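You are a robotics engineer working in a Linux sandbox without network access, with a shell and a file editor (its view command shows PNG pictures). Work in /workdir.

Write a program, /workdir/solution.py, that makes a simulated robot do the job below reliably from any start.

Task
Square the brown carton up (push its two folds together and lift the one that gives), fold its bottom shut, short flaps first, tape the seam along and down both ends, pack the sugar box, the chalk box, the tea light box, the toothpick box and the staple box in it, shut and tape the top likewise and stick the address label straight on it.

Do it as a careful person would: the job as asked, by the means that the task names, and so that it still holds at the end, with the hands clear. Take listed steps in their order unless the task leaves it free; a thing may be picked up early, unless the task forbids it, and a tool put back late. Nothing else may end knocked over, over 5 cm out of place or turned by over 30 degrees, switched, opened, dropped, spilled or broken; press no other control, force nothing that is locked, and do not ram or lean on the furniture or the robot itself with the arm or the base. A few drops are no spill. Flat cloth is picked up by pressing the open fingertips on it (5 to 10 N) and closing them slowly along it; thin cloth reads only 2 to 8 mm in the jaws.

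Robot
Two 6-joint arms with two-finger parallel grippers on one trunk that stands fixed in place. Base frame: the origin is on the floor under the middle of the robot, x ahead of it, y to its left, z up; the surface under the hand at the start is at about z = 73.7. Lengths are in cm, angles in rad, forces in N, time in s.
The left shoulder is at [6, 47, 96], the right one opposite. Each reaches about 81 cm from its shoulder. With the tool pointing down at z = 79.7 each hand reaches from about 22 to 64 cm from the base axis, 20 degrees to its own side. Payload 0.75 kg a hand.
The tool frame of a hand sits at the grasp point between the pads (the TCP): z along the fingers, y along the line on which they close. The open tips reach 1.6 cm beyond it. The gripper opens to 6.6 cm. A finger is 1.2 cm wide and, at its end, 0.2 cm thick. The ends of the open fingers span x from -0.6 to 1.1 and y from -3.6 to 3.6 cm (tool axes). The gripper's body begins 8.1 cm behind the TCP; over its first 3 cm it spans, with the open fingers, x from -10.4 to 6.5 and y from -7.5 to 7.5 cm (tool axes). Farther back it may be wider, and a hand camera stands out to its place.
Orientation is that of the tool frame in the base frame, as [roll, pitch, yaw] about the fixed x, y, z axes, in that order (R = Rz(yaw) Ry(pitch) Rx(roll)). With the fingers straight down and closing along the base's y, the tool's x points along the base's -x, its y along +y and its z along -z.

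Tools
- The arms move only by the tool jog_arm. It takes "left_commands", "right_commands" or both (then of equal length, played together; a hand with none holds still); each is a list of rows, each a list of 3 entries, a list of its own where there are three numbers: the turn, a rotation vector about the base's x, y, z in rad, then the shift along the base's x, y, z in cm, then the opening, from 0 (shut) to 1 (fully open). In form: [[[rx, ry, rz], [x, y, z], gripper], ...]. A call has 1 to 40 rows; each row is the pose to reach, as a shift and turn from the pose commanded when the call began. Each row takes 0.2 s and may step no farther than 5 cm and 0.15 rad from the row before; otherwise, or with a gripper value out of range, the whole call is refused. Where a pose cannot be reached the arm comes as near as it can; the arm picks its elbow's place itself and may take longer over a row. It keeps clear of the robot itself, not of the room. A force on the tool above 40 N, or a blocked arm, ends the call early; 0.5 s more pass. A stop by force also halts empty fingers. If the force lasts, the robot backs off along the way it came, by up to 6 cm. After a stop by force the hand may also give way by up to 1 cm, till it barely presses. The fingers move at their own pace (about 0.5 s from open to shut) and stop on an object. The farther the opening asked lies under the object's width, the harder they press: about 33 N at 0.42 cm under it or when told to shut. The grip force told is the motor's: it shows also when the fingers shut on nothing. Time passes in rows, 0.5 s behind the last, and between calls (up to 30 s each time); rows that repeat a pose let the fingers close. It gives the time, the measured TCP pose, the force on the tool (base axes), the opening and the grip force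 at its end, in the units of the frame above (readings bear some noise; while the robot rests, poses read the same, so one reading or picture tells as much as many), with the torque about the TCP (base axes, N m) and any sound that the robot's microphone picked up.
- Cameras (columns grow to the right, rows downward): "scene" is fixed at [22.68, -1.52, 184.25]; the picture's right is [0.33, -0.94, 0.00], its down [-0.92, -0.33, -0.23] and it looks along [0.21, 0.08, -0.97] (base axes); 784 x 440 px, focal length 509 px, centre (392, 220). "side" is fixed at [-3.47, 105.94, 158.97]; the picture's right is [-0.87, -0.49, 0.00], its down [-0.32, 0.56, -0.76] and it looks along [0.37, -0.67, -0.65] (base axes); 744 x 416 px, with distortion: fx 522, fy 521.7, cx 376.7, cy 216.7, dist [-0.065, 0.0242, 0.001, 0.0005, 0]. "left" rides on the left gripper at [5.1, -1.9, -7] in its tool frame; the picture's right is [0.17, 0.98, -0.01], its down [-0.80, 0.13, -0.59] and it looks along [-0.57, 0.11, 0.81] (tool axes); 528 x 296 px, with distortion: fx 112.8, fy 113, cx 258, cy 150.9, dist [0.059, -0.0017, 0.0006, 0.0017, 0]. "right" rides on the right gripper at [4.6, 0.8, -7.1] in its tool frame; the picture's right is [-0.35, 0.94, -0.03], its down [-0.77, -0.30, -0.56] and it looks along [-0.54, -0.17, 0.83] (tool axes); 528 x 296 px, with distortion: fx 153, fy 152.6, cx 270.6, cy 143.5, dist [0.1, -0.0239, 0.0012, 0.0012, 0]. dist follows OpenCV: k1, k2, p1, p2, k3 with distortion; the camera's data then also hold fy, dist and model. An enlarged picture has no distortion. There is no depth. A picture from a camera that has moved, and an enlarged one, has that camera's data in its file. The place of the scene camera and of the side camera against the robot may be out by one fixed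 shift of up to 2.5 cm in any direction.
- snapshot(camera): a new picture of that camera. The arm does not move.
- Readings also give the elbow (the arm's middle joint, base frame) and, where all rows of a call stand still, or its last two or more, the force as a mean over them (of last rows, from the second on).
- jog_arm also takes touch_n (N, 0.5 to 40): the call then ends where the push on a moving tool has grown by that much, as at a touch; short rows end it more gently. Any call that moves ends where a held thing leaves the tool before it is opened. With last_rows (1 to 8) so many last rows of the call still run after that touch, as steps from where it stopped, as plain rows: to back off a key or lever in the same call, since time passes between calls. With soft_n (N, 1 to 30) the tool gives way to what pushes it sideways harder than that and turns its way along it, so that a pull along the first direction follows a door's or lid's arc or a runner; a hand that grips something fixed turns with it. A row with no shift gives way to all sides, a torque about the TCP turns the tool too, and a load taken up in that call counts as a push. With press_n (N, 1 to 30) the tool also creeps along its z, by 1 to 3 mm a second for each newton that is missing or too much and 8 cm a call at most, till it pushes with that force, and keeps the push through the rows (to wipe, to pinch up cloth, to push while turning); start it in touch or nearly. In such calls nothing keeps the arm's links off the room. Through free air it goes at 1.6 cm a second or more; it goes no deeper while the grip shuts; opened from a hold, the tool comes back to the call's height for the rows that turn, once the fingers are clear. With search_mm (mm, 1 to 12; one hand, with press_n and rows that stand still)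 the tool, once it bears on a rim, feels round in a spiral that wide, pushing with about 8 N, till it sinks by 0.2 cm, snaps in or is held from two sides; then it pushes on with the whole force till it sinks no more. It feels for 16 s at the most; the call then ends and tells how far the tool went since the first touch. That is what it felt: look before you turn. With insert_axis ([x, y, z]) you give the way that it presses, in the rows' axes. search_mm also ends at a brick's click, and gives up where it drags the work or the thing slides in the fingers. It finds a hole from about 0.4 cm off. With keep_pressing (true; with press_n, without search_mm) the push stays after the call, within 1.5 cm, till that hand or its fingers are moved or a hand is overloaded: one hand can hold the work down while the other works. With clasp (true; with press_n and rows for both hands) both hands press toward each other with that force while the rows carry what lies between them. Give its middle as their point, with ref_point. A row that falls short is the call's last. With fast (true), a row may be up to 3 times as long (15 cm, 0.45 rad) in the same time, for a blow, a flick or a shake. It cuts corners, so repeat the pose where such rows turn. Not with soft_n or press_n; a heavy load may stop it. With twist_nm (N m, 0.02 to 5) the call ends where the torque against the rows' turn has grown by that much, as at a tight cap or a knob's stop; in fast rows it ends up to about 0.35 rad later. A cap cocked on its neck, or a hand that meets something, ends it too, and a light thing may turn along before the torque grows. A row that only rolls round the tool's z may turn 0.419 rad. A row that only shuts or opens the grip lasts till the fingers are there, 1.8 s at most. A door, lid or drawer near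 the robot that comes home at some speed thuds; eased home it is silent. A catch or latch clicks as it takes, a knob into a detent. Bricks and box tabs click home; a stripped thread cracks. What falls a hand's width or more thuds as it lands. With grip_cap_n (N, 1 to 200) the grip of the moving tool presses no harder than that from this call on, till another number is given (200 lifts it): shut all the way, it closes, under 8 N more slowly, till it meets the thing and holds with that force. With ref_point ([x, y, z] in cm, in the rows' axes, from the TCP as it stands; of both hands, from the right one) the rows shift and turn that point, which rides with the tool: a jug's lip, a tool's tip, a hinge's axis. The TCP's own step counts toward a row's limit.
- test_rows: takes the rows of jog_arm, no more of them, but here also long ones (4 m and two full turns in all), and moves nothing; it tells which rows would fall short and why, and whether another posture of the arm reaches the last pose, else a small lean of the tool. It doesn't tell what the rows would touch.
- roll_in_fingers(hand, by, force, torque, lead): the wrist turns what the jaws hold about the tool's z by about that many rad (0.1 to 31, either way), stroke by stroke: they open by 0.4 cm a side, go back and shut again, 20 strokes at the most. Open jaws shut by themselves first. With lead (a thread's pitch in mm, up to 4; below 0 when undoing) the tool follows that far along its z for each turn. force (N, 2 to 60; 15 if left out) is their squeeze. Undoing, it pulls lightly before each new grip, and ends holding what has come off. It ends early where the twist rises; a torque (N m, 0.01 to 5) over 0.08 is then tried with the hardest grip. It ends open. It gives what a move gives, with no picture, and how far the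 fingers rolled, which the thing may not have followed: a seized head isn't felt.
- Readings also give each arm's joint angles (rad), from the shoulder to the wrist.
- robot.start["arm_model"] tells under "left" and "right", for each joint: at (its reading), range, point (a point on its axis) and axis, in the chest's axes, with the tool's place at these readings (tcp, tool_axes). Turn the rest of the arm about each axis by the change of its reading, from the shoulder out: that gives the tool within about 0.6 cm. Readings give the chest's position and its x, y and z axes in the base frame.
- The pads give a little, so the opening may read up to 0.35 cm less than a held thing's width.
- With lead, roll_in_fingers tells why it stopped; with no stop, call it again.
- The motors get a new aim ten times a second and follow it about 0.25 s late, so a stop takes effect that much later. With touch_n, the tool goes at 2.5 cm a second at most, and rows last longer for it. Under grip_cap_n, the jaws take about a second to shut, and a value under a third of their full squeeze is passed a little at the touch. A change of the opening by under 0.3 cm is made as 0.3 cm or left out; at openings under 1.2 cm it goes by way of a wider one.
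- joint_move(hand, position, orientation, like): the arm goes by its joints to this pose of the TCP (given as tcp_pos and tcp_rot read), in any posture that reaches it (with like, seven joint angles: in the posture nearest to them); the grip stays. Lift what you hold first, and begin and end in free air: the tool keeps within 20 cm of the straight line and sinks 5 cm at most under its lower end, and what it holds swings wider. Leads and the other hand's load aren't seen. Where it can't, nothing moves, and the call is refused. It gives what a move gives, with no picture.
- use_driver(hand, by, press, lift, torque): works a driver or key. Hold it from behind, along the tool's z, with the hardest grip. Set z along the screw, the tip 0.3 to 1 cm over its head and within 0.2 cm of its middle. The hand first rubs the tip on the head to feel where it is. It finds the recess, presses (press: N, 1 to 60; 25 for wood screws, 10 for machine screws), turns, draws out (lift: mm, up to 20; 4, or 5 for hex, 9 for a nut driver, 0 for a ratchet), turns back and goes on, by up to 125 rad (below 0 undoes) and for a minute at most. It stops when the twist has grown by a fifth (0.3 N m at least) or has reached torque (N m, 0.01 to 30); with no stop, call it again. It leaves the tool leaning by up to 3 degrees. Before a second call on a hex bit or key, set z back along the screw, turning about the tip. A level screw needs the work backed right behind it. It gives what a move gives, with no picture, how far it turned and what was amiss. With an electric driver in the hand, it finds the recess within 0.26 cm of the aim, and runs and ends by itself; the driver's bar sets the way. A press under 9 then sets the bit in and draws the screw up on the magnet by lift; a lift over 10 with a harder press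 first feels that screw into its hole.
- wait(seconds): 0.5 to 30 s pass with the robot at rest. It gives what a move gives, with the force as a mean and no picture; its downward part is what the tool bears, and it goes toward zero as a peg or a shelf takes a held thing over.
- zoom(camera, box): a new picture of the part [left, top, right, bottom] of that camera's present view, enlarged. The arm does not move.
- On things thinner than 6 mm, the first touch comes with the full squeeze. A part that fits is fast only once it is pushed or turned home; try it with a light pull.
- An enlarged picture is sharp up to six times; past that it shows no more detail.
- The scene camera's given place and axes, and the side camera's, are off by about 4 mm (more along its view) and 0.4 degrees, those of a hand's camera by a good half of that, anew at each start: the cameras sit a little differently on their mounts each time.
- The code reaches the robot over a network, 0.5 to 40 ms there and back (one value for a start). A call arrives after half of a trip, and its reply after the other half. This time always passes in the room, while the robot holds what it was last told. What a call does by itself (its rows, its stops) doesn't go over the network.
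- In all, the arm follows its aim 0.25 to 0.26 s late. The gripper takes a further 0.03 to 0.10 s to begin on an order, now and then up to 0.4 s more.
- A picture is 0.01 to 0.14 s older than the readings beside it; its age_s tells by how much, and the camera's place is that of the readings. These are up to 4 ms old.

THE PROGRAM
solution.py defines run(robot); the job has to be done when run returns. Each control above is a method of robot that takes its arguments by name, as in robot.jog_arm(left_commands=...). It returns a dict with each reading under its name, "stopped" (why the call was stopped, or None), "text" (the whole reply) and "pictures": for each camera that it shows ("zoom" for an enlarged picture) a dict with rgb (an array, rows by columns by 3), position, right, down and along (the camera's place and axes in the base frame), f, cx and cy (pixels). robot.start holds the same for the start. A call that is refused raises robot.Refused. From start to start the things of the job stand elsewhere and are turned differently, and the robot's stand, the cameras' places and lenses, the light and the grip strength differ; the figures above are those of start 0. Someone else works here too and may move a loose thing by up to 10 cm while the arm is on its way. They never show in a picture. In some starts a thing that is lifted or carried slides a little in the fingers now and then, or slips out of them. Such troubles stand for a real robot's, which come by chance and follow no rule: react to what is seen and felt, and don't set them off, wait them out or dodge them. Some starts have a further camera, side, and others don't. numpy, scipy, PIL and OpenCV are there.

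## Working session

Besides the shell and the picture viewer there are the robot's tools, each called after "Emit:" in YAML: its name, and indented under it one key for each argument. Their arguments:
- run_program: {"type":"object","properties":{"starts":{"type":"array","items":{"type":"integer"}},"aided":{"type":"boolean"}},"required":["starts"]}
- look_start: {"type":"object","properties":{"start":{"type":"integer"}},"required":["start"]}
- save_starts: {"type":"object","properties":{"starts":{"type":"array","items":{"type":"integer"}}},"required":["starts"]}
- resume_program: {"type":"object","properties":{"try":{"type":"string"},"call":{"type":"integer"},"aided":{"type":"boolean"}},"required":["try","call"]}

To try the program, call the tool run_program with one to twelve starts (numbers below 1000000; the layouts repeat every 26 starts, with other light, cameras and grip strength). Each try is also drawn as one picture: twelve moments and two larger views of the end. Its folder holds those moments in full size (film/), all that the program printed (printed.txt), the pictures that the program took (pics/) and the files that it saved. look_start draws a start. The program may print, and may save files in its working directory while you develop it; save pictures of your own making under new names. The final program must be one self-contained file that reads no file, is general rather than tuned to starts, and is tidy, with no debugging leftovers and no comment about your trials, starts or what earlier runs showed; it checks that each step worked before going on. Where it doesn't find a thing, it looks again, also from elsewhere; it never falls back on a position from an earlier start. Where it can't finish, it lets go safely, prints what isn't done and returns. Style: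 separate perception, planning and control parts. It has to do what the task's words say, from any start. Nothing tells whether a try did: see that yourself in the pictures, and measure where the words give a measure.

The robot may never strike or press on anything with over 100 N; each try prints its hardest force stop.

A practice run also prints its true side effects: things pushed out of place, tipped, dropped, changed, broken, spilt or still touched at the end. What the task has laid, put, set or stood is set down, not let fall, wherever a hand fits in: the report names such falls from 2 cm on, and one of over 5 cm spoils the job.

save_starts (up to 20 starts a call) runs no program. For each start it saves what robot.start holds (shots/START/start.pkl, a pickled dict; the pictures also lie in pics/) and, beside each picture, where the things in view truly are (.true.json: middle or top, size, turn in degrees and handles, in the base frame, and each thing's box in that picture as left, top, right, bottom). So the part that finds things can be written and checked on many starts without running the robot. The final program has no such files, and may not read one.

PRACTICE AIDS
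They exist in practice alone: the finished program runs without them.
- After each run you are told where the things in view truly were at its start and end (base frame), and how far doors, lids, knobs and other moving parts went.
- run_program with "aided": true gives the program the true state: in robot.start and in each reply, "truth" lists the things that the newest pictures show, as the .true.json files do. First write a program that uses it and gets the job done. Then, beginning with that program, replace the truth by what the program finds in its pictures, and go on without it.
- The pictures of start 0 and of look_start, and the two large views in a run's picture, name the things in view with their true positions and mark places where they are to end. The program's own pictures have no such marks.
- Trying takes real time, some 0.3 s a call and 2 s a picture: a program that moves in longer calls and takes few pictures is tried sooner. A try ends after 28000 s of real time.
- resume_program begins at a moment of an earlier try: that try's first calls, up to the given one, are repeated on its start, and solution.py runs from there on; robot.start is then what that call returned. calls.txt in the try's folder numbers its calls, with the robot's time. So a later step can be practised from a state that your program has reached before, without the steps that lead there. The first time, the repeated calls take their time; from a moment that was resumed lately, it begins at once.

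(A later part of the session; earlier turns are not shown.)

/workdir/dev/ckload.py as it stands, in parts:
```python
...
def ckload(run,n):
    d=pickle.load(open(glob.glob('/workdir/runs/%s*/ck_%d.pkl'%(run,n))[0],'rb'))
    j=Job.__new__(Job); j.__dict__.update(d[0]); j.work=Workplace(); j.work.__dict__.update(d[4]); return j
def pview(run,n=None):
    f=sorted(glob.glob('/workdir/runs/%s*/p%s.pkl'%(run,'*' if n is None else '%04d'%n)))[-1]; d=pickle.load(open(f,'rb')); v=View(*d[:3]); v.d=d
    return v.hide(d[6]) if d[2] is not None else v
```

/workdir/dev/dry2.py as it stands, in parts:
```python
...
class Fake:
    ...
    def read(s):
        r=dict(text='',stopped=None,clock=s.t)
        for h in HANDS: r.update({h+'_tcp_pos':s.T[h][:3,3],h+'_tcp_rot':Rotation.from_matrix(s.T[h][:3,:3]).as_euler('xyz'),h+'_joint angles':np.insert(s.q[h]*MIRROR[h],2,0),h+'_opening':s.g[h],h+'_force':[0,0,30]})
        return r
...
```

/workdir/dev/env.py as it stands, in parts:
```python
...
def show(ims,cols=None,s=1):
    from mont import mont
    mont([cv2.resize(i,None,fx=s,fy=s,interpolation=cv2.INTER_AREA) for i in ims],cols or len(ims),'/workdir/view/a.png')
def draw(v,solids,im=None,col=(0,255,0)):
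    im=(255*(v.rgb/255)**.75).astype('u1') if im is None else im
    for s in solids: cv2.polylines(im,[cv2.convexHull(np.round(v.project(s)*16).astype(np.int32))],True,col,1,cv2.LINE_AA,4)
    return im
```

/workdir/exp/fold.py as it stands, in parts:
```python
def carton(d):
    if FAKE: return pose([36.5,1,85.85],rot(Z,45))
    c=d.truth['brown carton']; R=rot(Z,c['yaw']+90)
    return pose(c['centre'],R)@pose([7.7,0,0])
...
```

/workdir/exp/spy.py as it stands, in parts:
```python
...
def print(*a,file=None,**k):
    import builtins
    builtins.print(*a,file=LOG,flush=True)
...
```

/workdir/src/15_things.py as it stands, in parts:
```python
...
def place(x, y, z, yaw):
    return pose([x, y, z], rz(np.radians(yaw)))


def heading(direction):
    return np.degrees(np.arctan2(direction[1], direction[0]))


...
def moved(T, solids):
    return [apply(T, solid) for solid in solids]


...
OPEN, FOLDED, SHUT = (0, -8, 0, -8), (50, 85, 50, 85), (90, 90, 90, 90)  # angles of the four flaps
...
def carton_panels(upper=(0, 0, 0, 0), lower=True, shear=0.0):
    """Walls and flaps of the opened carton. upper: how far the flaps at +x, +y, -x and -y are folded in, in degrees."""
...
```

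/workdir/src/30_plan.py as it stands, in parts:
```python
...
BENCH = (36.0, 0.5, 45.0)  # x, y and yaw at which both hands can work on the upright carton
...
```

```bash
cd /workdir && cat src/50_job.py
```

```text
def check(condition, failure):
    if not condition:
        raise Halt(failure)


class Job:
    """The steps of the job."""

    def __init__(self, robot):
        self.arms, self.work = Arms(robot), Workplace()
        self.sight, self.overview = Sight(robot, self.arms), None
        self.flat = self.tube = self.carton = self.gun_home = self.gun_hold = self.gun_seat = self.taken_at = None
        self.foot = LONG_HINGE + FLAP

    def travel(self, load=(), tries=3, **paths):
        """Brings the hands through free air to the beginnings of their paths."""
        arms, blocks = self.arms, self.work.solids()
        for hand in set(HANDS) - set(paths):
            blocks = blocks + moved(arms.base[hand], arm_solids(hand, arms.joints(hand), arms.opening(hand)))
        routes = {hand: route(hand, arms.solve(hand, arms.aim[hand], arms.joints(hand)), [inv(arms.base[hand]) @ T for T in path],
                              arms.gap[hand], moved(inv(arms.base[hand]), blocks), load) for hand, path in paths.items()}
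        try:
            arms.follow(**routes)
        except FellShort:
            check(tries > 1, "an arm could not get to its place")
            self.travel(load, tries - 1, **paths)

    def park(self, *hands):
        away = {hand: [parked(hand)] for hand in hands or HANDS if apart(self.arms.aim[hand], parked(hand)) > 4}
        if away:
            self.travel(**away)

    def let_go(self):
        """Eases off, sets down what the hands carry and takes them out of the way."""
        arms = self.arms
        with suppress(Halt):
            arms.move(push=both(lambda _: 0 * Z))
        for hand in HANDS:
            with suppress(Halt):
                self.withdraw(hand)
        with suppress(Halt):
            self.park()

    def withdraw(self, hand):
        arms, work = self.arms, self.work
        gun, box = hand == "right" and self.gun_hold is not None and self.holds_gun(), hand == "left" and arms.gap[hand] + 3 < arms.opening(hand)
        if not gun and not box:
            arms.burden[hand], arms.contact[hand] = (0.0, TIP), TIP
            arms.go(hand, gap=max(arms.gap[hand], 2.0), hold=2)
        if apart(arms.aim[hand], parked(hand)) > 4:
            with suppress(Halt):
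                arms.go(hand, way_out(hand, arms.aim[hand], 5.0, work.solids()), speed=6)
            arms.draw_in(hand)
        if gun:
            self.park("left")
            self.put_gun(bench_room(work.table))
        elif box:
            self.travel(left=[raised(self.taken_at, 4.5), self.taken_at], load=[block(5, 2.6, 3)])
            self.set_box_down(self.taken_at)

    def persist(self, step, look=None, tries=3):
        """Does a step. Where it fails, lets go, looks how things stand and begins it anew."""
        for _ in range(tries - 1):
            try:
                return step()
            except Halt as failure:
                print(f"Trying again: {failure}.")
                self.let_go()
                if look:
                    look()
        return step()

    def look_over_table(self):
        self.park()
        self.overview = self.sight.look([block((22, 78), (-72, 66), (74, 78))], 0, 0.1)
        return self.overview

    def views(self):
        yield self.overview
        yield self.look_over_table()
        for hand, y in product(HANDS, (45, 15)):
            self.travel(**{hand: [pose([38, SIDE[hand] * y, 104], DOWN)]})
            view = self.sight.from_hand(hand)
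            self.park()
            yield view

    def seek(self, name, find):
        """Finds a thing in the latest overview, else in a new one, else from the hands."""
        return first((T for T in map(find, self.views()) if T is not None), f"the {name} is nowhere to be seen")

    def seek_boxes(self, names):
        work = self.work
        work.boxes = {name: self.seek(name, lambda view: find_box(view, name, work.table, work.top > outline_mask(work.carton))) for name in names}

    def survey(self):
        """Finds all things while the carton lies flat."""
        work = self.work
        self.look_over_table()
        self.flat = self.seek("carton", lambda view: find_flat_carton(view, *((74, 3) if work.table is None else (work.table,))))
        work.table, work.carton = self.flat[2, 3], [apply(self.flat, FLAT_CARTON)]
        work.top = find_table(self.overview, work.table)
        self.seek_boxes(BOXES)
        work.gun = self.seek("tape gun", lambda view: find_gun(view, work.table))
        work.label = self.seek("label", lambda view: find_label(view, work.table))
        work.feeder = [apply(work.label, FEEDER)]
        others = self.overview.paint([apply(T, box_corners(name) * 1.2) for name, T in work.boxes.items()] + work.feeder)
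        work.sign = find_sign(self.overview, work.table, work.top > self.overview.plan(others, work.table))

    def calibrate(self):
        """Learns where the hands truly are, and where the scene camera is, from views of the flat carton."""
        arms = self.arms
        self.survey()
        for hand in HANDS:
            found = first((found for found in map(self.measure_arm, [hand] * 3) if found), f"the {hand} arm could not be measured")
            arms.zero[hand], arms.base[hand], arms.mount[hand] = found
            arms.aim[hand] = arms.pose(hand)
        middle = pose(np.mean([SHOULDER[hand] - apply(arms.base[hand], SHOULDER[hand]) for hand in HANDS], axis=0))
        self.sight.correction, self.work.table = middle, self.work.table + middle[2, 3]
        for hand in HANDS:
            arms.base[hand], arms.aim[hand] = middle @ arms.base[hand], middle @ arms.aim[hand]
        self.survey()
        self.gun_home = self.work.gun

    def measure_arm(self, hand):
        looks, before = [], self.flat
        for T in viewpoints(hand, before[:3, 3], self.work.solids()):
            self.travel(**{hand: [T]})
            self.arms.call("wait", seconds=0.5)
            looks.append((self.arms.joints(hand), self.sight.from_hand(hand).hide([apply(self.work.gun, GUN_ROLL)], 2)))
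        self.park()
        return fit_arm(hand, looks, before) if self.flat_unmoved() else None

    def flat_unmoved(self):
        now = fit_flat_carton(self.sight.look(self.work.carton), self.flat, 0.001)
        if now is not None and apart(now, self.flat) < 0.4:
            return True
        self.survey()
        return False

    def take_box(self, name, **limits):
        """Grips a box with the left hand and lifts it. Returns the tool's pose in the box's frame."""
        arms, work = self.arms, self.work
        arms.gap["left"], hovering = FULL_OPENING, None
        for _ in range(4):
            grasp, hold = first(box_grasps(work, name, work.boxes[name], **limits), f"the {name} cannot be gripped where it lies now")
            if hovering is not None and travel_time(grasp, hovering, 1.5, 17) < 1:
                break
            self.travel(left=[backed(grasp, 6), grasp])
            arms.settle("left")
            hovering, box = grasp, find_box(self.sight.from_hand("left"), name, work.table, work.top)
            check(box is not None, f"the {name} is not where it was seen")
            work.boxes[name] = box
        arms.go("left", [backed(grasp, 4), grasp], speed=7)
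        arms.go("left", gap=0, hold=4, grip_cap_n=14)
        self.taken_at = grasp
        self.check_box(name)
        arms.go("left", raised(grasp, 4.5), speed=8)
        self.check_box(name)
        return hold

    def check_box(self, name):
        check(abs(self.arms.opening("left") + 0.1 - BOXES[name][0][1]) < 0.45, f"the {name} is not between the fingers")

    def set_box_down(self, tool):
        self.arms.go("left", raised(tool, 0.1), speed=6)
        self.arms.go("left", gap=FULL_OPENING, hold=2)
        self.arms.go("left", backed(tool, 6), grip_cap_n=200)

    def set_box_aside(self, name, room):
        """Takes a box and sets it down on a free spot or, if it is out of reach, draws it nearer."""
        arms, work = self.arms, self.work
        _, hold = next(box_grasps(work, name, work.boxes[name]), (None, None))
        if hold is None:
            path, arms.gap["left"] = raking(work, name), 3.0
            self.travel(left=path)
            arms.settle("left")
            arms.go("left", path[1:], speed=6)
            self.look_over_table()
            self.seek_boxes(work.boxes)
        else:
            spot = free_spot(work, name, hold, room)
            hold = self.take_box(name)
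            self.travel(left=[raised(spot @ hold, 4.5), spot @ hold], load=[apply(inv(hold), box_corners(name))])
            self.check_box(name)
            self.set_box_down(spot @ hold)
            work.boxes[name] = spot

    def make_room(self):
        """Moves boxes and tape gun out of the way of the hands that will open the carton."""
        arms, work = self.arms, self.work
        for _ in range(14):
            room = needed_room(self.flat)
            crowding = [name for name, T in work.boxes.items() if distance(lattice([apply(T, box_corners(name))]), room) < 0]
            if crowding:
                self.set_box_aside(min(crowding, key=lambda name: np.linalg.norm(work.boxes[name][:3, 3] - SHOULDER["left"])), room)
                continue
            path = gun_push(work, self.flat)
            if path is None:
                return
            arms.gap["right"] = 4.0
            self.travel(right=path)
            arms.go("right", path[1:] + [blend(path[2], path[1], 0.4), raised(blend(path[2], path[1], 0.4), 6)], speed=5)
            self.survey()
        raise Halt("the things round the carton could not be moved aside")

    def find_carton(self, guess, shape, spread=()):
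        """Looks at the opened carton, which should be near the guess and have this shape. None if it isn't so."""
        for margin in (7, 18):
            view = self.sight.look(moved(guess, shape(*[0] * len(spread))), margin)
            found = fit_carton(view, guess, shape, spread)
            if found and apart(found[0], guess) < margin - 2:
                self.work.carton = moved(found[0], shape(*found[1]))
                return found
        return None

    def fold_tip(self, hand):
        return apply(self.arms.pose(hand), FOLD_FINGER[hand])

    def touch_folds(self, heights):
        """Sets a fingertip of each hand against its fold, at a height over the table. Returns the hands' poses."""
        arms = self.arms
        for _ in range(3):
            self.persist(self.make_room, self.survey, 5)
            starts = both(lambda hand: beside_fold(hand, clear_of_gun(self.flat, self.work.gun)))
            beside = both(lambda hand: off_fold(hand, self.flat, starts[hand]))
            arms.gap.update(FOLD_GAP)
            self.travel(**both(lambda hand: [raised(beside[hand], 7), starts[hand], on_fold(hand, self.flat, starts[hand], 90)]))
            if self.flat_unmoved():
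                break
        arms.move(**both(lambda hand: raised(beside[hand], 0.6)), speed=8, hold=1)
        table = {}
        for _ in range(8):
            if len(table) < 2:
                arms.move(**{hand: raised(arms.aim[hand], -0.35) for hand in HANDS if hand not in table})
                table = {hand: self.fold_tip(hand)[2] for hand in HANDS if arms.force(hand)[2] > 7} | table
        check(len(table) == 2, "the fingertips did not find the table")
        for _ in range(18):
            low = both(lambda hand: table[hand] + heights[hand] - self.fold_tip(hand)[2])
            steps = {hand: np.sign(by) * np.clip(abs(by), 0.12, 0.3) for hand, by in low.items() if not -0.2 < by < 0.06}
            if steps:
                arms.move(**{hand: raised(arms.aim[hand], step) for hand, step in steps.items()}, speed=2)
        arms.drag = both(lambda _: np.zeros(6))
        arms.move(**both(lambda hand: starts[hand] @ inv(beside[hand]) @ arms.aim[hand]), speed=2)
        return both(lambda hand: at(self.fold_tip(hand), starts[hand][:3, :3], FOLD_FINGER[hand]))

    def push_folds(self, starts, steps):
        """Pushes the folds together; each step is an angle of the carton and a force. Returns how far apart they are."""
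        along, across = self.flat[:3, :2].T
        strongest = min(self.arms.strongest_push(hand, across) for hand in HANDS)
        for angle, force in steps:
            self.arms.move(**both(lambda hand: on_fold(hand, self.flat, starts[hand], angle)), speed=3.5,
                           push=both(lambda hand: -SIDE[hand] * min(force, strongest) * rot(along, -0.41 * angle) @ across))
        return np.linalg.norm(self.fold_tip("left") - self.fold_tip("right"))

    def open_carton(self, height):
        """Pushes the folds together and lifts the right one, touched at a height over the table, till the walls stand square."""
        starts = self.touch_folds({"left": 0.2, "right": height})
        width = self.push_folds(starts, [(2, 5)])
        check(width > 34.3, "a fingertip went over its fold")
        narrower = width - self.push_folds(starts, [(5, 22), (12, 20), (22, 16), (30, 6), (40, 5)])
        check(1 < narrower < 3.3, "the fold did not come up")
        self.push_folds(starts, [(55, 4), (72, 4), (90, 3)])
        self.flat = pose(centring(self.flat)) @ self.flat

    def overbend(self):
        """Leans the opened carton over so far that it springs back square."""
        arms, flat, across = self.arms, self.flat, self.flat[:3, 1]
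        arms.go("right", push=3 * across - 8 * Z)
        arms.bear("right", 10)
        top = on_upper_wall(flat)
        arms.go("left", [backed(arms.aim["left"], 6), pose(14 * across + 2.5 * Z) @ top, raised(top, 2.5), raised(top, 0.3)], push=0 * Z)
        check(arms.bear("left", 11), "the carton did not open")
        arms.move(right=backed(arms.aim["right"], 6), push={"right": 0 * Z, "left": 2 * across - 4 * Z}, speed=6)
        leaning = [pose(fold_arc(flat, angle) - fold_arc(flat, 90)) @ arms.aim["left"] for angle in range(89, 135, 9)]
        arms.go("left", leaning, push=-4 * Z, speed=5)
        arms.call("wait", seconds=8)
        arms.go("left", leaning[::-1] + [raised(leaning[0], 3)], push=0 * Z, speed=6)
        self.see_tube(flat @ pose(8.5 * Y))

    def grip_flaps(self, paths):
        """Goes along the paths, shuts the fingers and checks that each hand has a flap."""
        self.arms.move(**paths, speed=7)
        self.arms.move(gap=dict.fromkeys(paths, 0), hold=4, grip_cap_n=200)
        check(all(0.08 < self.arms.opening(hand) < 0.9 for hand in paths), "a flap was missed")

    def upend(self):
        """Takes the lying carton by the two short flaps that face the robot and stands it up."""
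        arms, middle, approach, turning = self.arms, pose([35, 0, self.work.table]), {}, {}
        for hand in HANDS:
            approach[hand], turning[hand] = upending(hand, self.tube, middle, self.foot)
        arms.gap.update(both(lambda _: 6.0))
        self.travel(**both(lambda hand: approach[hand] + turning[hand]))
        self.grip_flaps(approach)
        arms.move(**turning, speed=7)
        arms.move(gap=both(lambda _: 3.5), hold=3)
        self.expect_carton(lying(middle, self.foot, 90), OPEN)

    def turn_to_bench(self):
        """Lifts the upright carton by its short flaps and turns it to where both hands can work on it."""
        arms, upright, bench = self.arms, raised(self.carton, 0.5), place(*BENCH[:2], self.carton[2, 3], BENCH[2])
        holds = both(lambda hand: flap_grip(hand, -15, 5, 1))
        if apart(arms.aim["left"], upright) > 25:
            arms.gap.update(both(lambda _: 6.0))
            self.travel(**both(lambda hand: [raised(upright @ holds[hand], 6), bench @ holds[hand]]))
        self.grip_flaps(both(lambda hand: upright @ holds[hand]))
        arms.move(**both(lambda hand: [raised(blend(upright, raised(bench, 0.5), share), up) @ holds[hand]
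                                       for share, up in ((0, 1.5), (0.33, 1.5), (0.66, 1.5), (1, 1.5), (1, 0.2))]), speed=8)
        arms.move(gap=both(lambda _: 3), hold=3)
        arms.move(**both(lambda hand: raised(bench @ holds[hand], 4.5)), speed=6)
        self.expect_carton(bench, OPEN)
        self.see_carton(OPEN)

    def expect_carton(self, carton, flaps):
        self.carton, self.work.carton = carton, moved(carton, carton_panels(flaps, self.foot > LID + 1))

    def see_carton(self, flaps):
        """Finds the upright carton, whose upper flaps should stand at about these angles, and returns their angles."""
        found = self.find_carton(self.carton, lambda shear, *more: carton_panels(np.add(flaps, more), self.foot > LID + 1, shear), [4] + [25] * 4)
        check(found, "the carton does not stand as it should")
        self.carton = found[0]
        return np.add(flaps, found[1][1:])

    def fold_short_flaps(self, splay):
        """Folds both short flaps well past shut, so that they stay mostly down."""
        arms, carton = self.arms, self.carton

        def pushing(*angles, up=0.0):
            return both(lambda hand: [raised(carton @ short_flap_push(hand, angle), up) for angle in angles])

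        arms.gap.update(both(lambda _: 0.0))
        self.travel(**pushing(-20, 135, up=4.5))
        arms.move(**pushing(-20), speed=8)
        for angles in ((0, 20, 40), (60, 80, 100), (120, 135)):
            arms.move(**pushing(*angles), push=both(lambda hand: -3 * (SIDE[hand] * cos(angles[-1]) * carton[:3, 1] + sin(angles[-1]) * Z)), speed=8)
        arms.call("wait", seconds=12)
        arms.move(**pushing(120, 90), push=both(lambda _: 0 * Z), speed=8)
        arms.move(**pushing(60), speed=8)
        arms.move(**pushing(20, up=5), speed=8)
        self.see_carton((0, 70, -splay, 70))

    def fold_long_flaps(self, splay):
        """Holds the short flaps down, folds the far long flap over them, then the near one over all three."""
        arms, carton = self.arms, self.carton

        def far(*how):
            return carton @ far_flap_grip(12 if splay else 0, *how)

        def near(angle, up=0.0):
            return raised(carton @ near_flap_push(angle), up)

        def span(up):
            return carton @ spanning(-3.8 if splay else -0.8, up)

        arms.shift("left", 8 * carton[:3, 1], gap=5)
        self.travel(left=[far(0, 8, 4), far(0), far(40), far(80)])
        arms.move([far(0, 8, 4), far(0, 4.5, 2.5)], [span(10), span(8)], gap={"right": FULL_OPENING})
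        self.grip_flaps({"left": far(0)})
        arms.go("right", span(0), speed=6)
        arms.go("left", [far(15), far(30), far(45)], speed=5)
        arms.move([far(45), far(68)], [span(4), span(10)], speed=6)
        arms.go("left", far(80))
        self.expect_carton(carton, (80, 90, -splay, 90))
        self.travel(right=[near(-18 - splay, 5), near(0), near(90)])
        arms.go("right", near(-18 - splay))
        for angles in ((-splay, -splay / 2), (0, 20), (40, 55), (68, 80)):
            level = 6 * cos(angles[-1]) * carton[:3, 0]
            arms.move(right=[near(angle) for angle in angles], push={"right": level - 6 * sin(angles[-1]) * Z, "left": -level}, speed=5)
        arms.move(gap={"left": 1.5}, push={"right": -9 * Z, "left": 0 * Z}, hold=2)
        arms.go("left", far(78, 4.5), speed=5)
        arms.go("right", [near(85), near(90, -0.4)], speed=3, push=-18 * Z)
        arms.go("left", pose(8 * Z + 4 * carton[:3, 0]) @ far(40, 10))
        arms.call("wait", seconds=12)
        arms.go("right", [near(90, 3), near(90, 9)], speed=5, push=0 * Z)
        self.expect_carton(carton, FOLDED)
        self.park()
        self.see_carton(FOLDED)

    def slide_carton(self, goal, flaps):
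        """Takes the carton between the fingertips and slides it to a place."""
        arms = self.arms
        paths = both(lambda hand: sliding(self.work, hand, self.carton, goal))
        arms.gap.update(both(lambda _: 0.0))
        self.travel(**paths)
        arms.move(**both(lambda hand: paths[hand][1]))
        for steps in ((2,), (3, 4, 5, 6), (7, 8, 9, 10)):
            along = blend(self.carton, goal, (np.mean(steps) - 2) / 8)[:3, 1]
            arms.move(**both(lambda hand: [paths[hand][step] for step in steps]), push=both(lambda hand: -4.5 * SIDE[hand] * along), speed=4)
        arms.move(**both(lambda hand: paths[hand][-2]), push=both(lambda _: 0 * Z), speed=4)
        arms.move(**both(lambda hand: paths[hand][-1]))
        self.expect_carton(goal, flaps)
        self.park()
        self.see_carton(flaps)
```

```bash
cd /workdir && sed -n 260,369p src/20_sight.py; cat dev/ckload.py; cat dev/w.py; cat dev/env.py; cat exp/m2.py; ls runs/109_start10 | head -50
```

```text
def find_gun(view, table):
    red, amber = (view.plan(view.colour[kind], table + 5) for kind in ("red", "amber"))
    match, x, y, yaw = search([(red, [GUN_HANDLE]), (red, [GUN_HUB]), (np.maximum(red, amber), [GUN_ROLL])], range(-180, 180, 6))
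    return fit_lying_gun(view, place(x, y, table + GUN_HEIGHT, yaw)) if match > 0.6 else None


def gun_match(view):
    """A function that tells how well the picture shows the tape gun at a pose."""
    red = 2 * view.colour["red"] + view.colour["dark"] - 1
    roll = red + 2 * view.colour["amber"]
    return lambda T: 2 * view.total(red, [apply(T, GUN_HANDLE)]) + view.total(roll, [apply(T, GUN_ROLL)])


def fit_lying_gun(view, guess):
    match, middle = gun_match(view), pose([9, 0, 0])

    def T(x, y, yaw):
        return guess @ middle @ place(x, y, 0, yaw) @ inv(middle)

    found = T(*climb(lambda *p: match(T(*p)), [0, 0, 0], [0.6, 0.6, 4]))
    return found if view.share(view.colour["red"], moved(found, [GUN_HANDLE, GUN_HUB])) > 0.6 else None


def fit_held_gun(view, tool, hold):
    """The tool's pose in the frame of the gun, which may have swung and slid in the fingers. None if it isn't seen."""
    red = (2 * view.colour["red"] - 0.7) * view.open
    tape = red + (2 * view.colour["amber"] + 0.3 * view.colour["brown"]) * view.open
    per_cm = view.focal / np.linalg.norm(tool[:3, 3] - view.position)

    def held(swing, twist, along, deeper):
        return pose(hold[:3, 3] + [0.7 * along, 0, 0.3 * deeper], rot(Y, 12 * swing) @ rot(Z, twist) @ hold[:3, :3])

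    def match(*slip):
        gun = tool @ inv(held(*slip))
        plated = apply(inv(gun), view.position)[2] < 0
        shown = 1 - plated * view.paint([apply(gun, GUN_PLATE)])
        return (view.total(red, [apply(gun, GUN_HANDLE)]) + view.total(tape * shown, moved(gun, [GUN_ROLL, GUN_ROLLER]))) / per_cm ** 2

    start = max(([swing, 0, 0, 0] for swing in np.arange(-3, 2.1, 0.5)), key=lambda slip: match(*slip))
    slip = climb(lambda *slip: match(*slip) - 0.5 * np.dot(slip, slip), start, [0.3, 0.5, 0.5, 0.5])
    return held(*slip) if match(*slip) > 20 else None


def find_label(view, table):
    white, dark = (view.plan(view.colour[kind], table + LABEL_HEIGHT) for kind in ("white", "dark"))
    beside = [block((-2, 7), (4.3 * s, 5.8 * s), 0) for s in (1, -1)] + [block((6.2, 7.3), 5, 0)]
    match, x, y, yaw = search([(white, [LABEL]), (dark, beside)], range(-84, 90, 6))
    return fit_label(view, place(x, y, table + LABEL_HEIGHT, yaw)) if match > 0.55 else None


def fit_label(view, guess):
    grades = 2 * view.colour["white"] - 0.7
    x, y, yaw = climb(lambda x, y, yaw: view.total(grades, [apply(guess @ place(x, y, 0, yaw), LABEL)]), [0, 0, 0], [0.6, 0.6, 4])
    found = guess @ place(x, y, 0, yaw)
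    return found if view.share(view.colour["white"], [apply(found, LABEL)]) > 0.4 else None


def largest_patch(mask):
    parts = ndimage.label(cv2.morphologyEx(mask.astype(np.uint8), cv2.MORPH_OPEN, np.ones((7, 7))))[0]
    return PLAN[parts == np.bincount(parts[parts > 0], minlength=2)[1:].argmax() + 1]


def find_table(view, table):
    """The cells of the plan that lie on the table top."""
    return outline_mask([largest_patch((view.plan(view.colour["table"] * (view.light > 0.75), table) > 0.5) & (PLAN[..., 0] > 18))])


def find_sign(view, table, top):
    """A block over the instruction sign, if one stands at the back of the table."""
    white = ndimage.binary_fill_holes(view.plan(view.colour["white"], table) * top * (PLAN[..., 0] > 55) > 0.3)
    cells = largest_patch(white).astype(np.float32)
    if len(cells) * CELL ** 2 < 80:
        return []
    yaw = wrap(cv2.minAreaRect(cells)[2], 90)
    back, along = (cells @ rz(np.radians(yaw))[:2, :2]).T
    foot = along[back < back.min() + 3]
    return [apply(place(0, 0, table, yaw) @ pose(back.min() * X, rot(Y, 22)), block((0, 8), (foot.min(), foot.max()), (0, 26)))]


class Sight:
    """Takes the pictures."""

    def __init__(self, robot, arms):
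        self.robot, self.arms, self.picture, self.correction = robot, arms, robot.start["pictures"]["scene"], pose()
        self.grey = View(self.picture).grey
        self.frames = both(lambda hand: [0, 0, *robot.start["pictures"][hand]["rgb"].shape[1::-1]])

    def from_hand(self, hand):
        return View(self.robot.zoom(camera=hand, box=self.frames[hand])["pictures"]["zoom"], self.arms.camera_correction(hand))

    def look(self, points, margin=5.0, detail=0.12):
        """A scene view of the points and a margin, with so many cm to a pixel at most, pieced together if need be."""
        camera, size = Camera(self.picture, self.correction), np.array(self.picture["rgb"].shape[1::-1])
        points = np.vstack(points)
        per_cm, pixels = camera.focal / np.linalg.norm(points.mean(axis=0) - camera.position), camera.project(points)
        low = np.clip(pixels.min(axis=0) - margin * per_cm, 0, size - 20)
        high = np.clip(pixels.max(axis=0) + margin * per_cm, low + 20, size)
        scale = np.clip(max(1 / (per_cm * detail), np.min(size / (high - low + 5))), 1, 6)
        tile, extent = np.round(size / scale), tuple(np.ceil((high - low) * scale).astype(int).tolist())
        centre = (camera.centre + 0.5 - low) * scale
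        whole = dict(self.picture, rgb=np.zeros((*extent[::-1], 3), np.uint8), f=camera.focal * scale, cx=centre[0], cy=centre[1])
        counts = np.ceil((high - low) / (tile - 3)).astype(int)
        for index in np.ndindex(*counts):
            corner = np.clip(np.round(low + (high - low) * (np.array(index) + 0.5) / counts - tile / 2), 0, size - tile)
            part = self.robot.zoom(camera="scene", box=[int(edge) for edge in (*corner, *(corner + tile))])["pictures"]["zoom"]
            k = whole["f"] / part["f"]
            onto = [[k, 0, whole["cx"] - 0.5 - k * (part["cx"] - 0.5)], [0, k, whole["cy"] - 0.5 - k * (part["cy"] - 0.5)]]
            cv2.warpAffine(np.ascontiguousarray(part["rgb"]), np.array(onto), extent, whole["rgb"], borderMode=cv2.BORDER_TRANSPARENT)
        return View(whole, self.correction, self.grey).hide(self.arms.solids())
exec(open('/workdir/dev/env.py').read())
def ckload(run,n):
    d=pickle.load(open(glob.glob('/workdir/runs/%s*/ck_%d.pkl'%(run,n))[0],'rb'))
    j=Job.__new__(Job); j.__dict__.update(d[0]); j.work=Workplace(); j.work.__dict__.update(d[4]); return j
def pview(run,n=None):
    f=sorted(glob.glob('/workdir/runs/%s*/p%s.pkl'%(run,'*' if n is None else '%04d'%n)))[-1]; d=pickle.load(open(f,'rb')); v=View(*d[:3]); v.d=d
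    return v.hide(d[6]) if d[2] is not None else v
import sys,glob
from PIL import Image,ImageDraw
a=dict(x.split('=') for x in sys.argv[1:] if '=' in x); H=int(a.get('h',300)); W=int(a.get('w',1200))
d=sorted(glob.glob('/workdir/runs/%s*'%a.get('r','')))[-1]
fs=[f for p in sys.argv[1:] if '=' not in p for f in sorted(glob.glob(d+'/'+p))]; x=y=0; o=Image.new('RGB',(W,3000)); mx=0
for f in fs:
    m=Image.open(f).convert('RGB'); m=m.resize((m.width*H//m.height,H),Image.LANCZOS); ImageDraw.Draw(m).text((2,2),f.split('/')[-1][:-4],fill='yellow')
    if x+m.width>W: x=0; y+=H
    o.paste(m,(x,y)); x+=m.width; mx=max(mx,x)
o.crop((0,0,mx,y+H)).save('/workdir/view/a.png')
import os,sys,glob,pickle,json
sys.path.insert(0,'/workdir/dev'); import geo
from layouts import truth
from PIL import Image
for f in sorted(glob.glob('/workdir/src/[0-4]*.py')): exec(compile(open(f).read(),f,'exec'))
exec(compile(''.join(open(f).read() for f in sorted(glob.glob('/workdir/src/[5-9]*.py'))),'50_job','exec'))
np.set_printoptions(precision=2,suppress=True,linewidth=200)
G=globals()
def Hrel(rel,al=3): return inv(pose([al,0,0.3],tool_axes([cos(rel),0,-sin(rel)],-X)))
def loadpic(f):
    p=json.load(open(f[:-4]+'.json')); p['rgb']=np.array(Image.open(f).convert('RGB')); return p
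def show(ims,cols=None,s=1):
    from mont import mont
    mont([cv2.resize(i,None,fx=s,fy=s,interpolation=cv2.INTER_AREA) for i in ims],cols or len(ims),'/workdir/view/a.png')
def draw(v,solids,im=None,col=(0,255,0)):
    im=(255*(v.rgb/255)**.75).astype('u1') if im is None else im
    for s in solids: cv2.polylines(im,[cv2.convexHull(np.round(v.project(s)*16).astype(np.int32))],True,col,1,cv2.LINE_AA,4)
    return im
def steps(j,start=0):
    for n,f in list(STEPS.items())[start:]: f(j); ck(f.__name__)
    t=SPY.truth.get('address label'); keep(j.look_over_table(),'end')
    if t: log('label',apply(inv(j.carton),t['centre']),wrap(t['yaw']-SPY.truth['brown carton']['yaw'],90),t['foot_top_z'])
def main(robot): steps(begin(robot))
calls.txt
ck_119.pkl
ck_165.pkl
ck_249.pkl
ck_65.pkl
film
film.png
log.txt
p0007.pkl
p0010.pkl
p0013.pkl
p0016.pkl
p0019.pkl
p0022.pkl
p0025.pkl
p0028.pkl
p0031.pkl
p0034.pkl
p0038.pkl
p0041.pkl
p0044.pkl
p0047.pkl
p0050.pkl
p0053.pkl
p0056.pkl
p0059.pkl
p0061.pkl
p0065.pkl
p0068.pkl
p0077.pkl
p0086.pkl
p0119.pkl
p0130.pkl
p0140.pkl
p0165.pkl
p0166.pkl
p0170.pkl
p0173.pkl
p0185.pkl
p0186.pkl
p0194.pkl
p0211.pkl
p0231.pkl
p0251.pkl
p0253.pkl
p0260.pkl
p0262.pkl
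pics
printed.txt
solution.py
```

```bash
cd /workdir && cat exp/spy.py | head -120; cat > /tmp/a.py <<'E'
exec(open('/workdir/dev/ckload.py').read())
ims=[]
for run,ck,p,fl in (('109_start10',249,251,SHUT),('109_start19',277,279,SHUT),('109_start21',181,193,OPEN)):
    j=ckload(run,ck); v=pview(run,p)
    if fl==OPEN: j.carton=place(*BENCH[:2],j.carton[2,3],BENCH[2])
    print(run,j.carton[:3,3],heading(j.carton[:3,0]),j.foot,v.grey,v.d[4].get('brown carton'))
    im=draw(v,moved(j.carton,carton_panels(fl,True)))
    b=(np.dstack([v.colour['brown'],v.colour['amber'],v.colour['white']])*255*v.open[...,None]).astype('u1')
    for i in (im,b): ims.append(cv2.resize(i,(400,400),interpolation=cv2.INTER_AREA))
show(ims[::2]+ims[1::2],3)
E
python3 /tmp/a.py
```

```text
import pickle, os, glob, traceback, sys, time
from PIL import Image
np.set_printoptions(precision=1, suppress=True, linewidth=160)
LOG=open('log.txt','a'); FAKE=os.getcwd()=='/tmp/dry'
def log(*a): print(*(('%.1f'%x if isinstance(x,float) else x) for x in a),file=LOG,flush=True)
class Spy:
    def __init__(s,robot):
        s.r,s.start,s.Refused,s.n,s.truth,s.k=robot,robot.start,robot.Refused,0,{},0; s.note(robot.start); s.job=None
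    def note(s,r):
        s.fresh={t['name']:t for t in r.get('truth',[])}; last=s.__dict__.setdefault('last',{}); A=s.job.arms if s.__dict__.get('job') else None
        for n in (*BOXES,'red tape gun','brown carton','label feeder'):
            if n in s.fresh and A and 'left_tcp_pos' in r:
                p=np.array(s.fresh[n]['centre']); d=min(np.linalg.norm(p-r[h+'_tcp_pos']) for h in HANDS); far=d>(5 if n in BOXES else 20)
                rel=apply(inv(pose(r['left_tcp_pos'],Rotation.from_euler('xyz',r['left_tcp_rot']).as_matrix())),p); held=n in BOXES and d<4 and r['left_finger_force']>5 and r['left_opening']>2
                if n in last:
                    q,f,rl,hl=last[n]
                    if far and f and np.linalg.norm(p-q)>1.5 and (n not in BOXES or n in s.job.work.boxes) and not any(x.name=='set_box_aside' and 'blend' in (x.line or '') for x in traceback.extract_stack()): log('MOVED#%d'%s.n,n,q,p)
                    if held and hl and np.linalg.norm(rel-rl)>.5: log('SLID#%d'%s.n,n,rel-rl)
                last[n]=(p,far,rel,held)
        s.truth.update(s.fresh)
    def __getattr__(s,name):
        def call(**k):
            r=getattr(s.r,name)(**k); s.n+=1; s.note(r)
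            if name in('jog_arm','joint_move','wait') and s.job:
                A=s.job.arms; A.reading=r; o=['#%d'%s.n]
                for h in HANDS:
                    if h+'_commands' in k: o+=[h[0],A.tip(h),'e',A.tip(h)-apply(A.aim[h],TIP),'F',np.round(r[h+'_force']).astype(int),'o',r[h+'_opening']]
                log(*o,*(['R',s.job.roller()] if s.__dict__.get('gunlog') and 'right_commands' in k else []),s.state())
                ex=[l for l in r['text'].split('\n') if not l.startswith(('clock','left_','right_','chest','left joints','right joints','stops so far','stopped in'))]
                if ex or r['stopped']: log('  !%d'%s.n,(r['stopped'] or '')[:90],*ex,*([np.round(A.joints(h)-A.zero[h],2).tolist() for h in HANDS] if 'out of' in r['text'] else []))
            return r
        return call
    def state(s):
        c=s.fresh.get('brown carton')
        a={''.join(w[0] for w in n.split()[2:4]):t['now'] for n,t in s.fresh.items() if 'now' in t}
        t=s.fresh.get('address label')
        if t and c and t['centre'][2]>c['centre'][2]+4 and np.linalg.norm(np.subtract(t['centre'],c['centre']))<20: return '| L%s %d t%d C%s %d'%(np.array(t['centre']),t['yaw'],t['tilt'],np.array(c['centre']),c['yaw']+90)
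        return '| '+' '.join('%s%.0f'%kv for kv in sorted(a.items()) if abs(kv[1])>1.5 and kv[0] not in('bw','rw'))+(' C%s %d %d'%(np.array(c['centre']),c['yaw'],c['tilt']) if c else '')
def keep(v,name,solids=()):
    SPY.k+=1; im=np.ascontiguousarray((255*(v.rgb/255)**.75).astype('u1'))
    for s in solids: cv2.polylines(im,[cv2.convexHull(np.round(v.project(s)*16).astype(np.int32))],True,(0,255,0),1,cv2.LINE_AA,4)
    Image.fromarray(im).save('v%04d_%s.png'%(SPY.n,name))
_View=View.__init__
def _v(s,picture,correction=pose(),grey=None):
    _View(s,picture,correction,grey)
    if SPY.job is not None:
        SPY.view=s; pickle.dump((picture,correction.copy(),grey,dict(SPY.truth),dict(SPY.fresh),{k:v for k,v in SPY.job.arms.reading.items() if k!='pictures'},SPY.job.arms.solids(),both(SPY.job.arms.pose)),open('p%04d.pkl'%SPY.n,'wb'))
View.__init__=_v
_fc=fit_carton
def fit_carton(view,guess,shape,spread=()):
    r=_fc(view,guess,shape,spread); keep(view,'carton',moved(r[0],shape(*r[1])) if r else moved(guess,shape(*[0]*len(spread))))
    if r:
        c=SPY.fresh.get('brown carton'); D=inv(guess)@r[0]; e=''
        if c and SPY.job.carton is not None: E=inv(r[0])@place(*c['centre'],c['yaw']+90); e='err %.1f %.1f %.0f'%(E[0,3]-7.7*np.sign(E[0,3]),E[1,3],wrap(heading(E[:3,0]),180))
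        if apart(guess,r[0])>1.5 or c and SPY.job.carton is not None and abs(r[0][2,3]-SPY.job.work.table)>3 and np.hypot(abs(E[0,3])-7.7,E[1,3])>.8: log('  fit#%d'%SPY.n,D[:2,3],'%.0f'%heading(D[:3,0]),np.round(r[1]).astype(int),e,SPY.state().split(' C')[0])
    else: log('  fit#%d None'%SPY.n,SPY.state())
    return r
def side(name,p,size=45):
    if 'side' not in SPY.cams: return
    C=SPY.cams['side']; d=np.asarray(p)-C['position']; z=d@C['along']; u,v=C['cx']+C['f']*d@C['right']/z,C['cy']+C['f']*d@C['down']/z; h=C['f']*size/z/2
    im=SPY.zoom(camera='side',box=[int(max(0,u-h)),int(max(0,v-h)),int(min(744,u+h)),int(min(416,v+h))])['pictures']['zoom']['rgb']; m=(im.shape[1]-520)//2
    Image.fromarray((255*(im[:,m:m+520]/255)**.7).astype('u1')).save('v%04d_%s.png'%(SPY.n,name))
def ck(name):
    j=SPY.job; strip=lambda o:{k:v for k,v in o.__dict__.items() if k not in('robot','arms','sight','r','job','start','Refused','view','overview','work')}
    a=strip(j.arms); a['reading']={k:v for k,v in a['reading'].items() if k!='pictures'}
    pickle.dump((strip(j),a,strip(j.sight),strip(SPY),j.work.__dict__),open('ck_%d.pkl'%SPY.n,'wb')); log('CK',name,SPY.n,'t=%d'%j.arms.reading['clock'])
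def begin(robot,at=None):
    global SPY
    SPY=Spy(robot)
    if at is None:
        SPY.cams={k:{a:b for a,b in v.items() if a!='rgb'} for k,v in robot.start['pictures'].items()}; SPY.t0=dict(SPY.truth); SPY.job=Job(SPY); return SPY.job
    j,a,s=Job.__new__(Job),Arms.__new__(Arms),Sight.__new__(Sight)
    j.work=Workplace()
    for o,d in zip((j,a,s,SPY,j.work),pickle.load(open(glob.glob('/workdir/runs/%s*/ck_%d.pkl'%at)[0],'rb'))): o.__dict__.update(d)
    j.robot=a.robot=s.robot=SPY; s.arms=a; j.overview=None; j.arms,j.sight,SPY.job=a,s,j; return j
def run(robot):
    try: main(robot)
    except Exception: log('FAIL',[(f.name,f.lineno) for f in traceback.extract_tb(sys.exc_info()[2])][2:9],traceback.format_exc().strip().split("\n")[-1])
def handpic(h,name,box=None):
    im=SPY.zoom(camera=h,box=box or SPY.job.sight.frames[h])['pictures']['zoom']['rgb']; Image.fromarray((255*(im/255)**.7).astype('u1')).save('v%04d_%s.png'%(SPY.n,name))
def true_gun():
    t=SPY.fresh.get('red tape gun'); j=SPY.job
    if t is None or 'handles' not in t: return None
    R0=(j.arms.pose('right')@inv(j.gun_hold))[:3,:3]
    def res(x):
        R=Rotation.from_rotvec(x[:3]).as_matrix()@R0; p=x[3:]; h=np.hypot(R[0,0],R[1,0])
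        return np.r_[p-t['handles'][0],p+R@[9.35,1.75,0]-t['centre'],wrap(heading(R[:,0])-t['yaw'])*0.1*h*(h>0.4),0.1*(np.degrees(np.arccos(R[2,2]))-t['tilt']),0.7*(np.abs(R[2])@[30.7,12.5,5.8]-np.diff(t['foot_top_z'])),x[:3]*0.05]
    x=optimize.least_squares(res,np.r_[0,0,0,t['handles'][0]]).x
    return pose(x[3:],Rotation.from_rotvec(x[:3]).as_matrix()@R0)
def holdtext(H): return '%s rel%.0f tw%.0f ca%.0f'%(H[:3,3],np.degrees(np.arctan2(-H[2,2],H[0,2])),np.degrees(H[0,1]),np.degrees(H[2,1]))
def gunlog():
    G=true_gun(); j=SPY.job; c=SPY.fresh.get('brown carton')
    if G is None: return 'no gun'
    K=j.carton
    if c: K=min((place(*c['centre'],c['yaw']+90)@pose(7.7*X)@place(0,0,0,a) for a in(0,180)),key=lambda T:abs(wrap(heading(T[:3,0])-45))) if j.foot>7 else K
    Q=inv(K)@G
    return 'G%s R%s ln%.0f'%(holdtext(inv(G)@j.arms.pose('right')),apply(Q,ROLLER),np.degrees(np.arctan2(-Q[1,0],-Q[2,0])))
_fh=fit_held_gun
def fit_held_gun(view,tool,hold):
    r=_fh(view,tool,hold); keep(view,'gun',moved(tool@inv(hold if r is None else r),[GUN_HANDLE,GUN_ROLL,GUN_ROLLER])); G=true_gun()
    if r is None or G is not None and (np.linalg.norm(apply(G,ROLLER)-apply(tool@inv(r),ROLLER))>1.1 or apart(r,TAPING_HOLD)>1.3): log('  held#%d'%SPY.n,None if r is None else holdtext(r).split(' tw')[0],gunlog().split(' R')[0])
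    return r
def lab(name,size=30):
    j=SPY.job; side(name,j.arms.tip('right'),size); t=SPY.fresh.get('address label')
    if t is None: j.sight.look(j.work.carton); t=SPY.fresh.get('address label')
    if t: log(name,'#%d'%SPY.n,'tool',apply(inv(j.arms.pose('right')),t['centre']),'C',apply(inv(j.carton),t['centre']),'yaw %.0f tilt %d'%(wrap(t['yaw']-heading(j.carton[:3,0])),t['tilt']),t['foot_top_z'],t['size'],'o',j.arms.opening('right'))
    else: log(name,'unseen')

_pf=Job.push_folds
def _pf2(s,st,steps):
    w=_pf(s,st,steps)
    if steps[-1][0]<50: log('w',w)
    return w
Job.push_folds=_pf2

def print(*a,file=None,**k):
    import builtins
    builtins.print(*a,file=LOG,flush=True)
_st,_ro=Job.stick,Job.roll
109_start10 [44.98 -8.27 87.31] 45.75193719724802 12.649999999999999 [73.1  77.6  77.53] {'name': 'brown carton', 'centre': [39.2, -14.3, 87.2], 'size': [21.0, 10.1, 0.4], 'yaw': -44.0, 'tilt': 90, 'foot_top_z': [82.2, 92.3]}
109_start19 [44.27 -8.15 87.13] 47.4365425989934 12.649999999999999 [88.78 87.99 85.29] {'name': 'brown carton', 'centre': [39.1, -14.2, 87.5], 'size': [21.0, 10.1, 0.4], 'yaw': -42.0, 'tilt': 90, 'foot_top_z': [82.4, 92.5]}Traceback (most recent call last):
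  File "/tmp/a.py", line 5, in <module>
    if fl==OPEN: j.carton=place(*BENCH[:2],j.carton[2,3],BENCH[2])
                                           ~~~~~~~~^^^^^
TypeError: 'NoneType' object is not subscriptable
```

View /workdir/view/a.png

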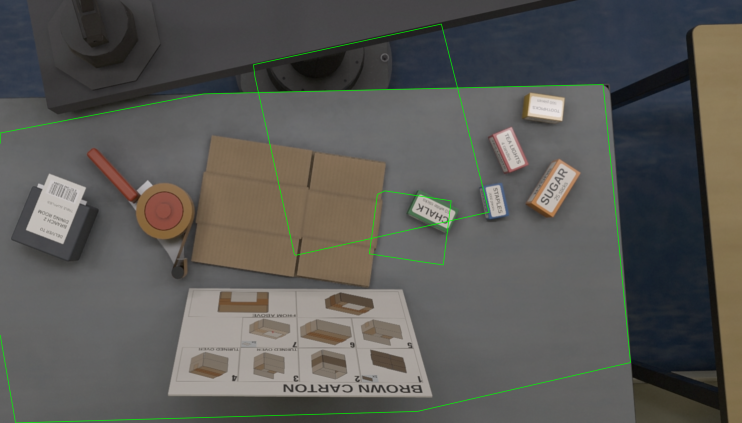

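```bash
cd /workdir && sed -i 's/j.carton\[2,3\],BENCH\[2\])$/j.work.table+j.foot,BENCH[2])/' /tmp/a.py && python3 /tmp/a.py | cut -c1-150
```

```text
109_start10 [44.98 -8.27 87.31] 45.75193719724802 12.649999999999999 [73.1  77.6  77.53] {'name': 'brown carton', 'centre': [39.2, -14.3, 87.2], 'size
109_start19 [44.27 -8.15 87.13] 47.4365425989934 12.649999999999999 [88.78 87.99 85.29] {'name': 'brown carton', 'centre': [39.1, -14.2, 87.5], 'size'
109_start21 [36.    0.5  86.37] 45.0 12.649999999999999 [72.47 72.82 72.79] {'name': 'brown carton', 'centre': [30.5, -5.3, 86.5], 'size': [21.0, 10.1
```

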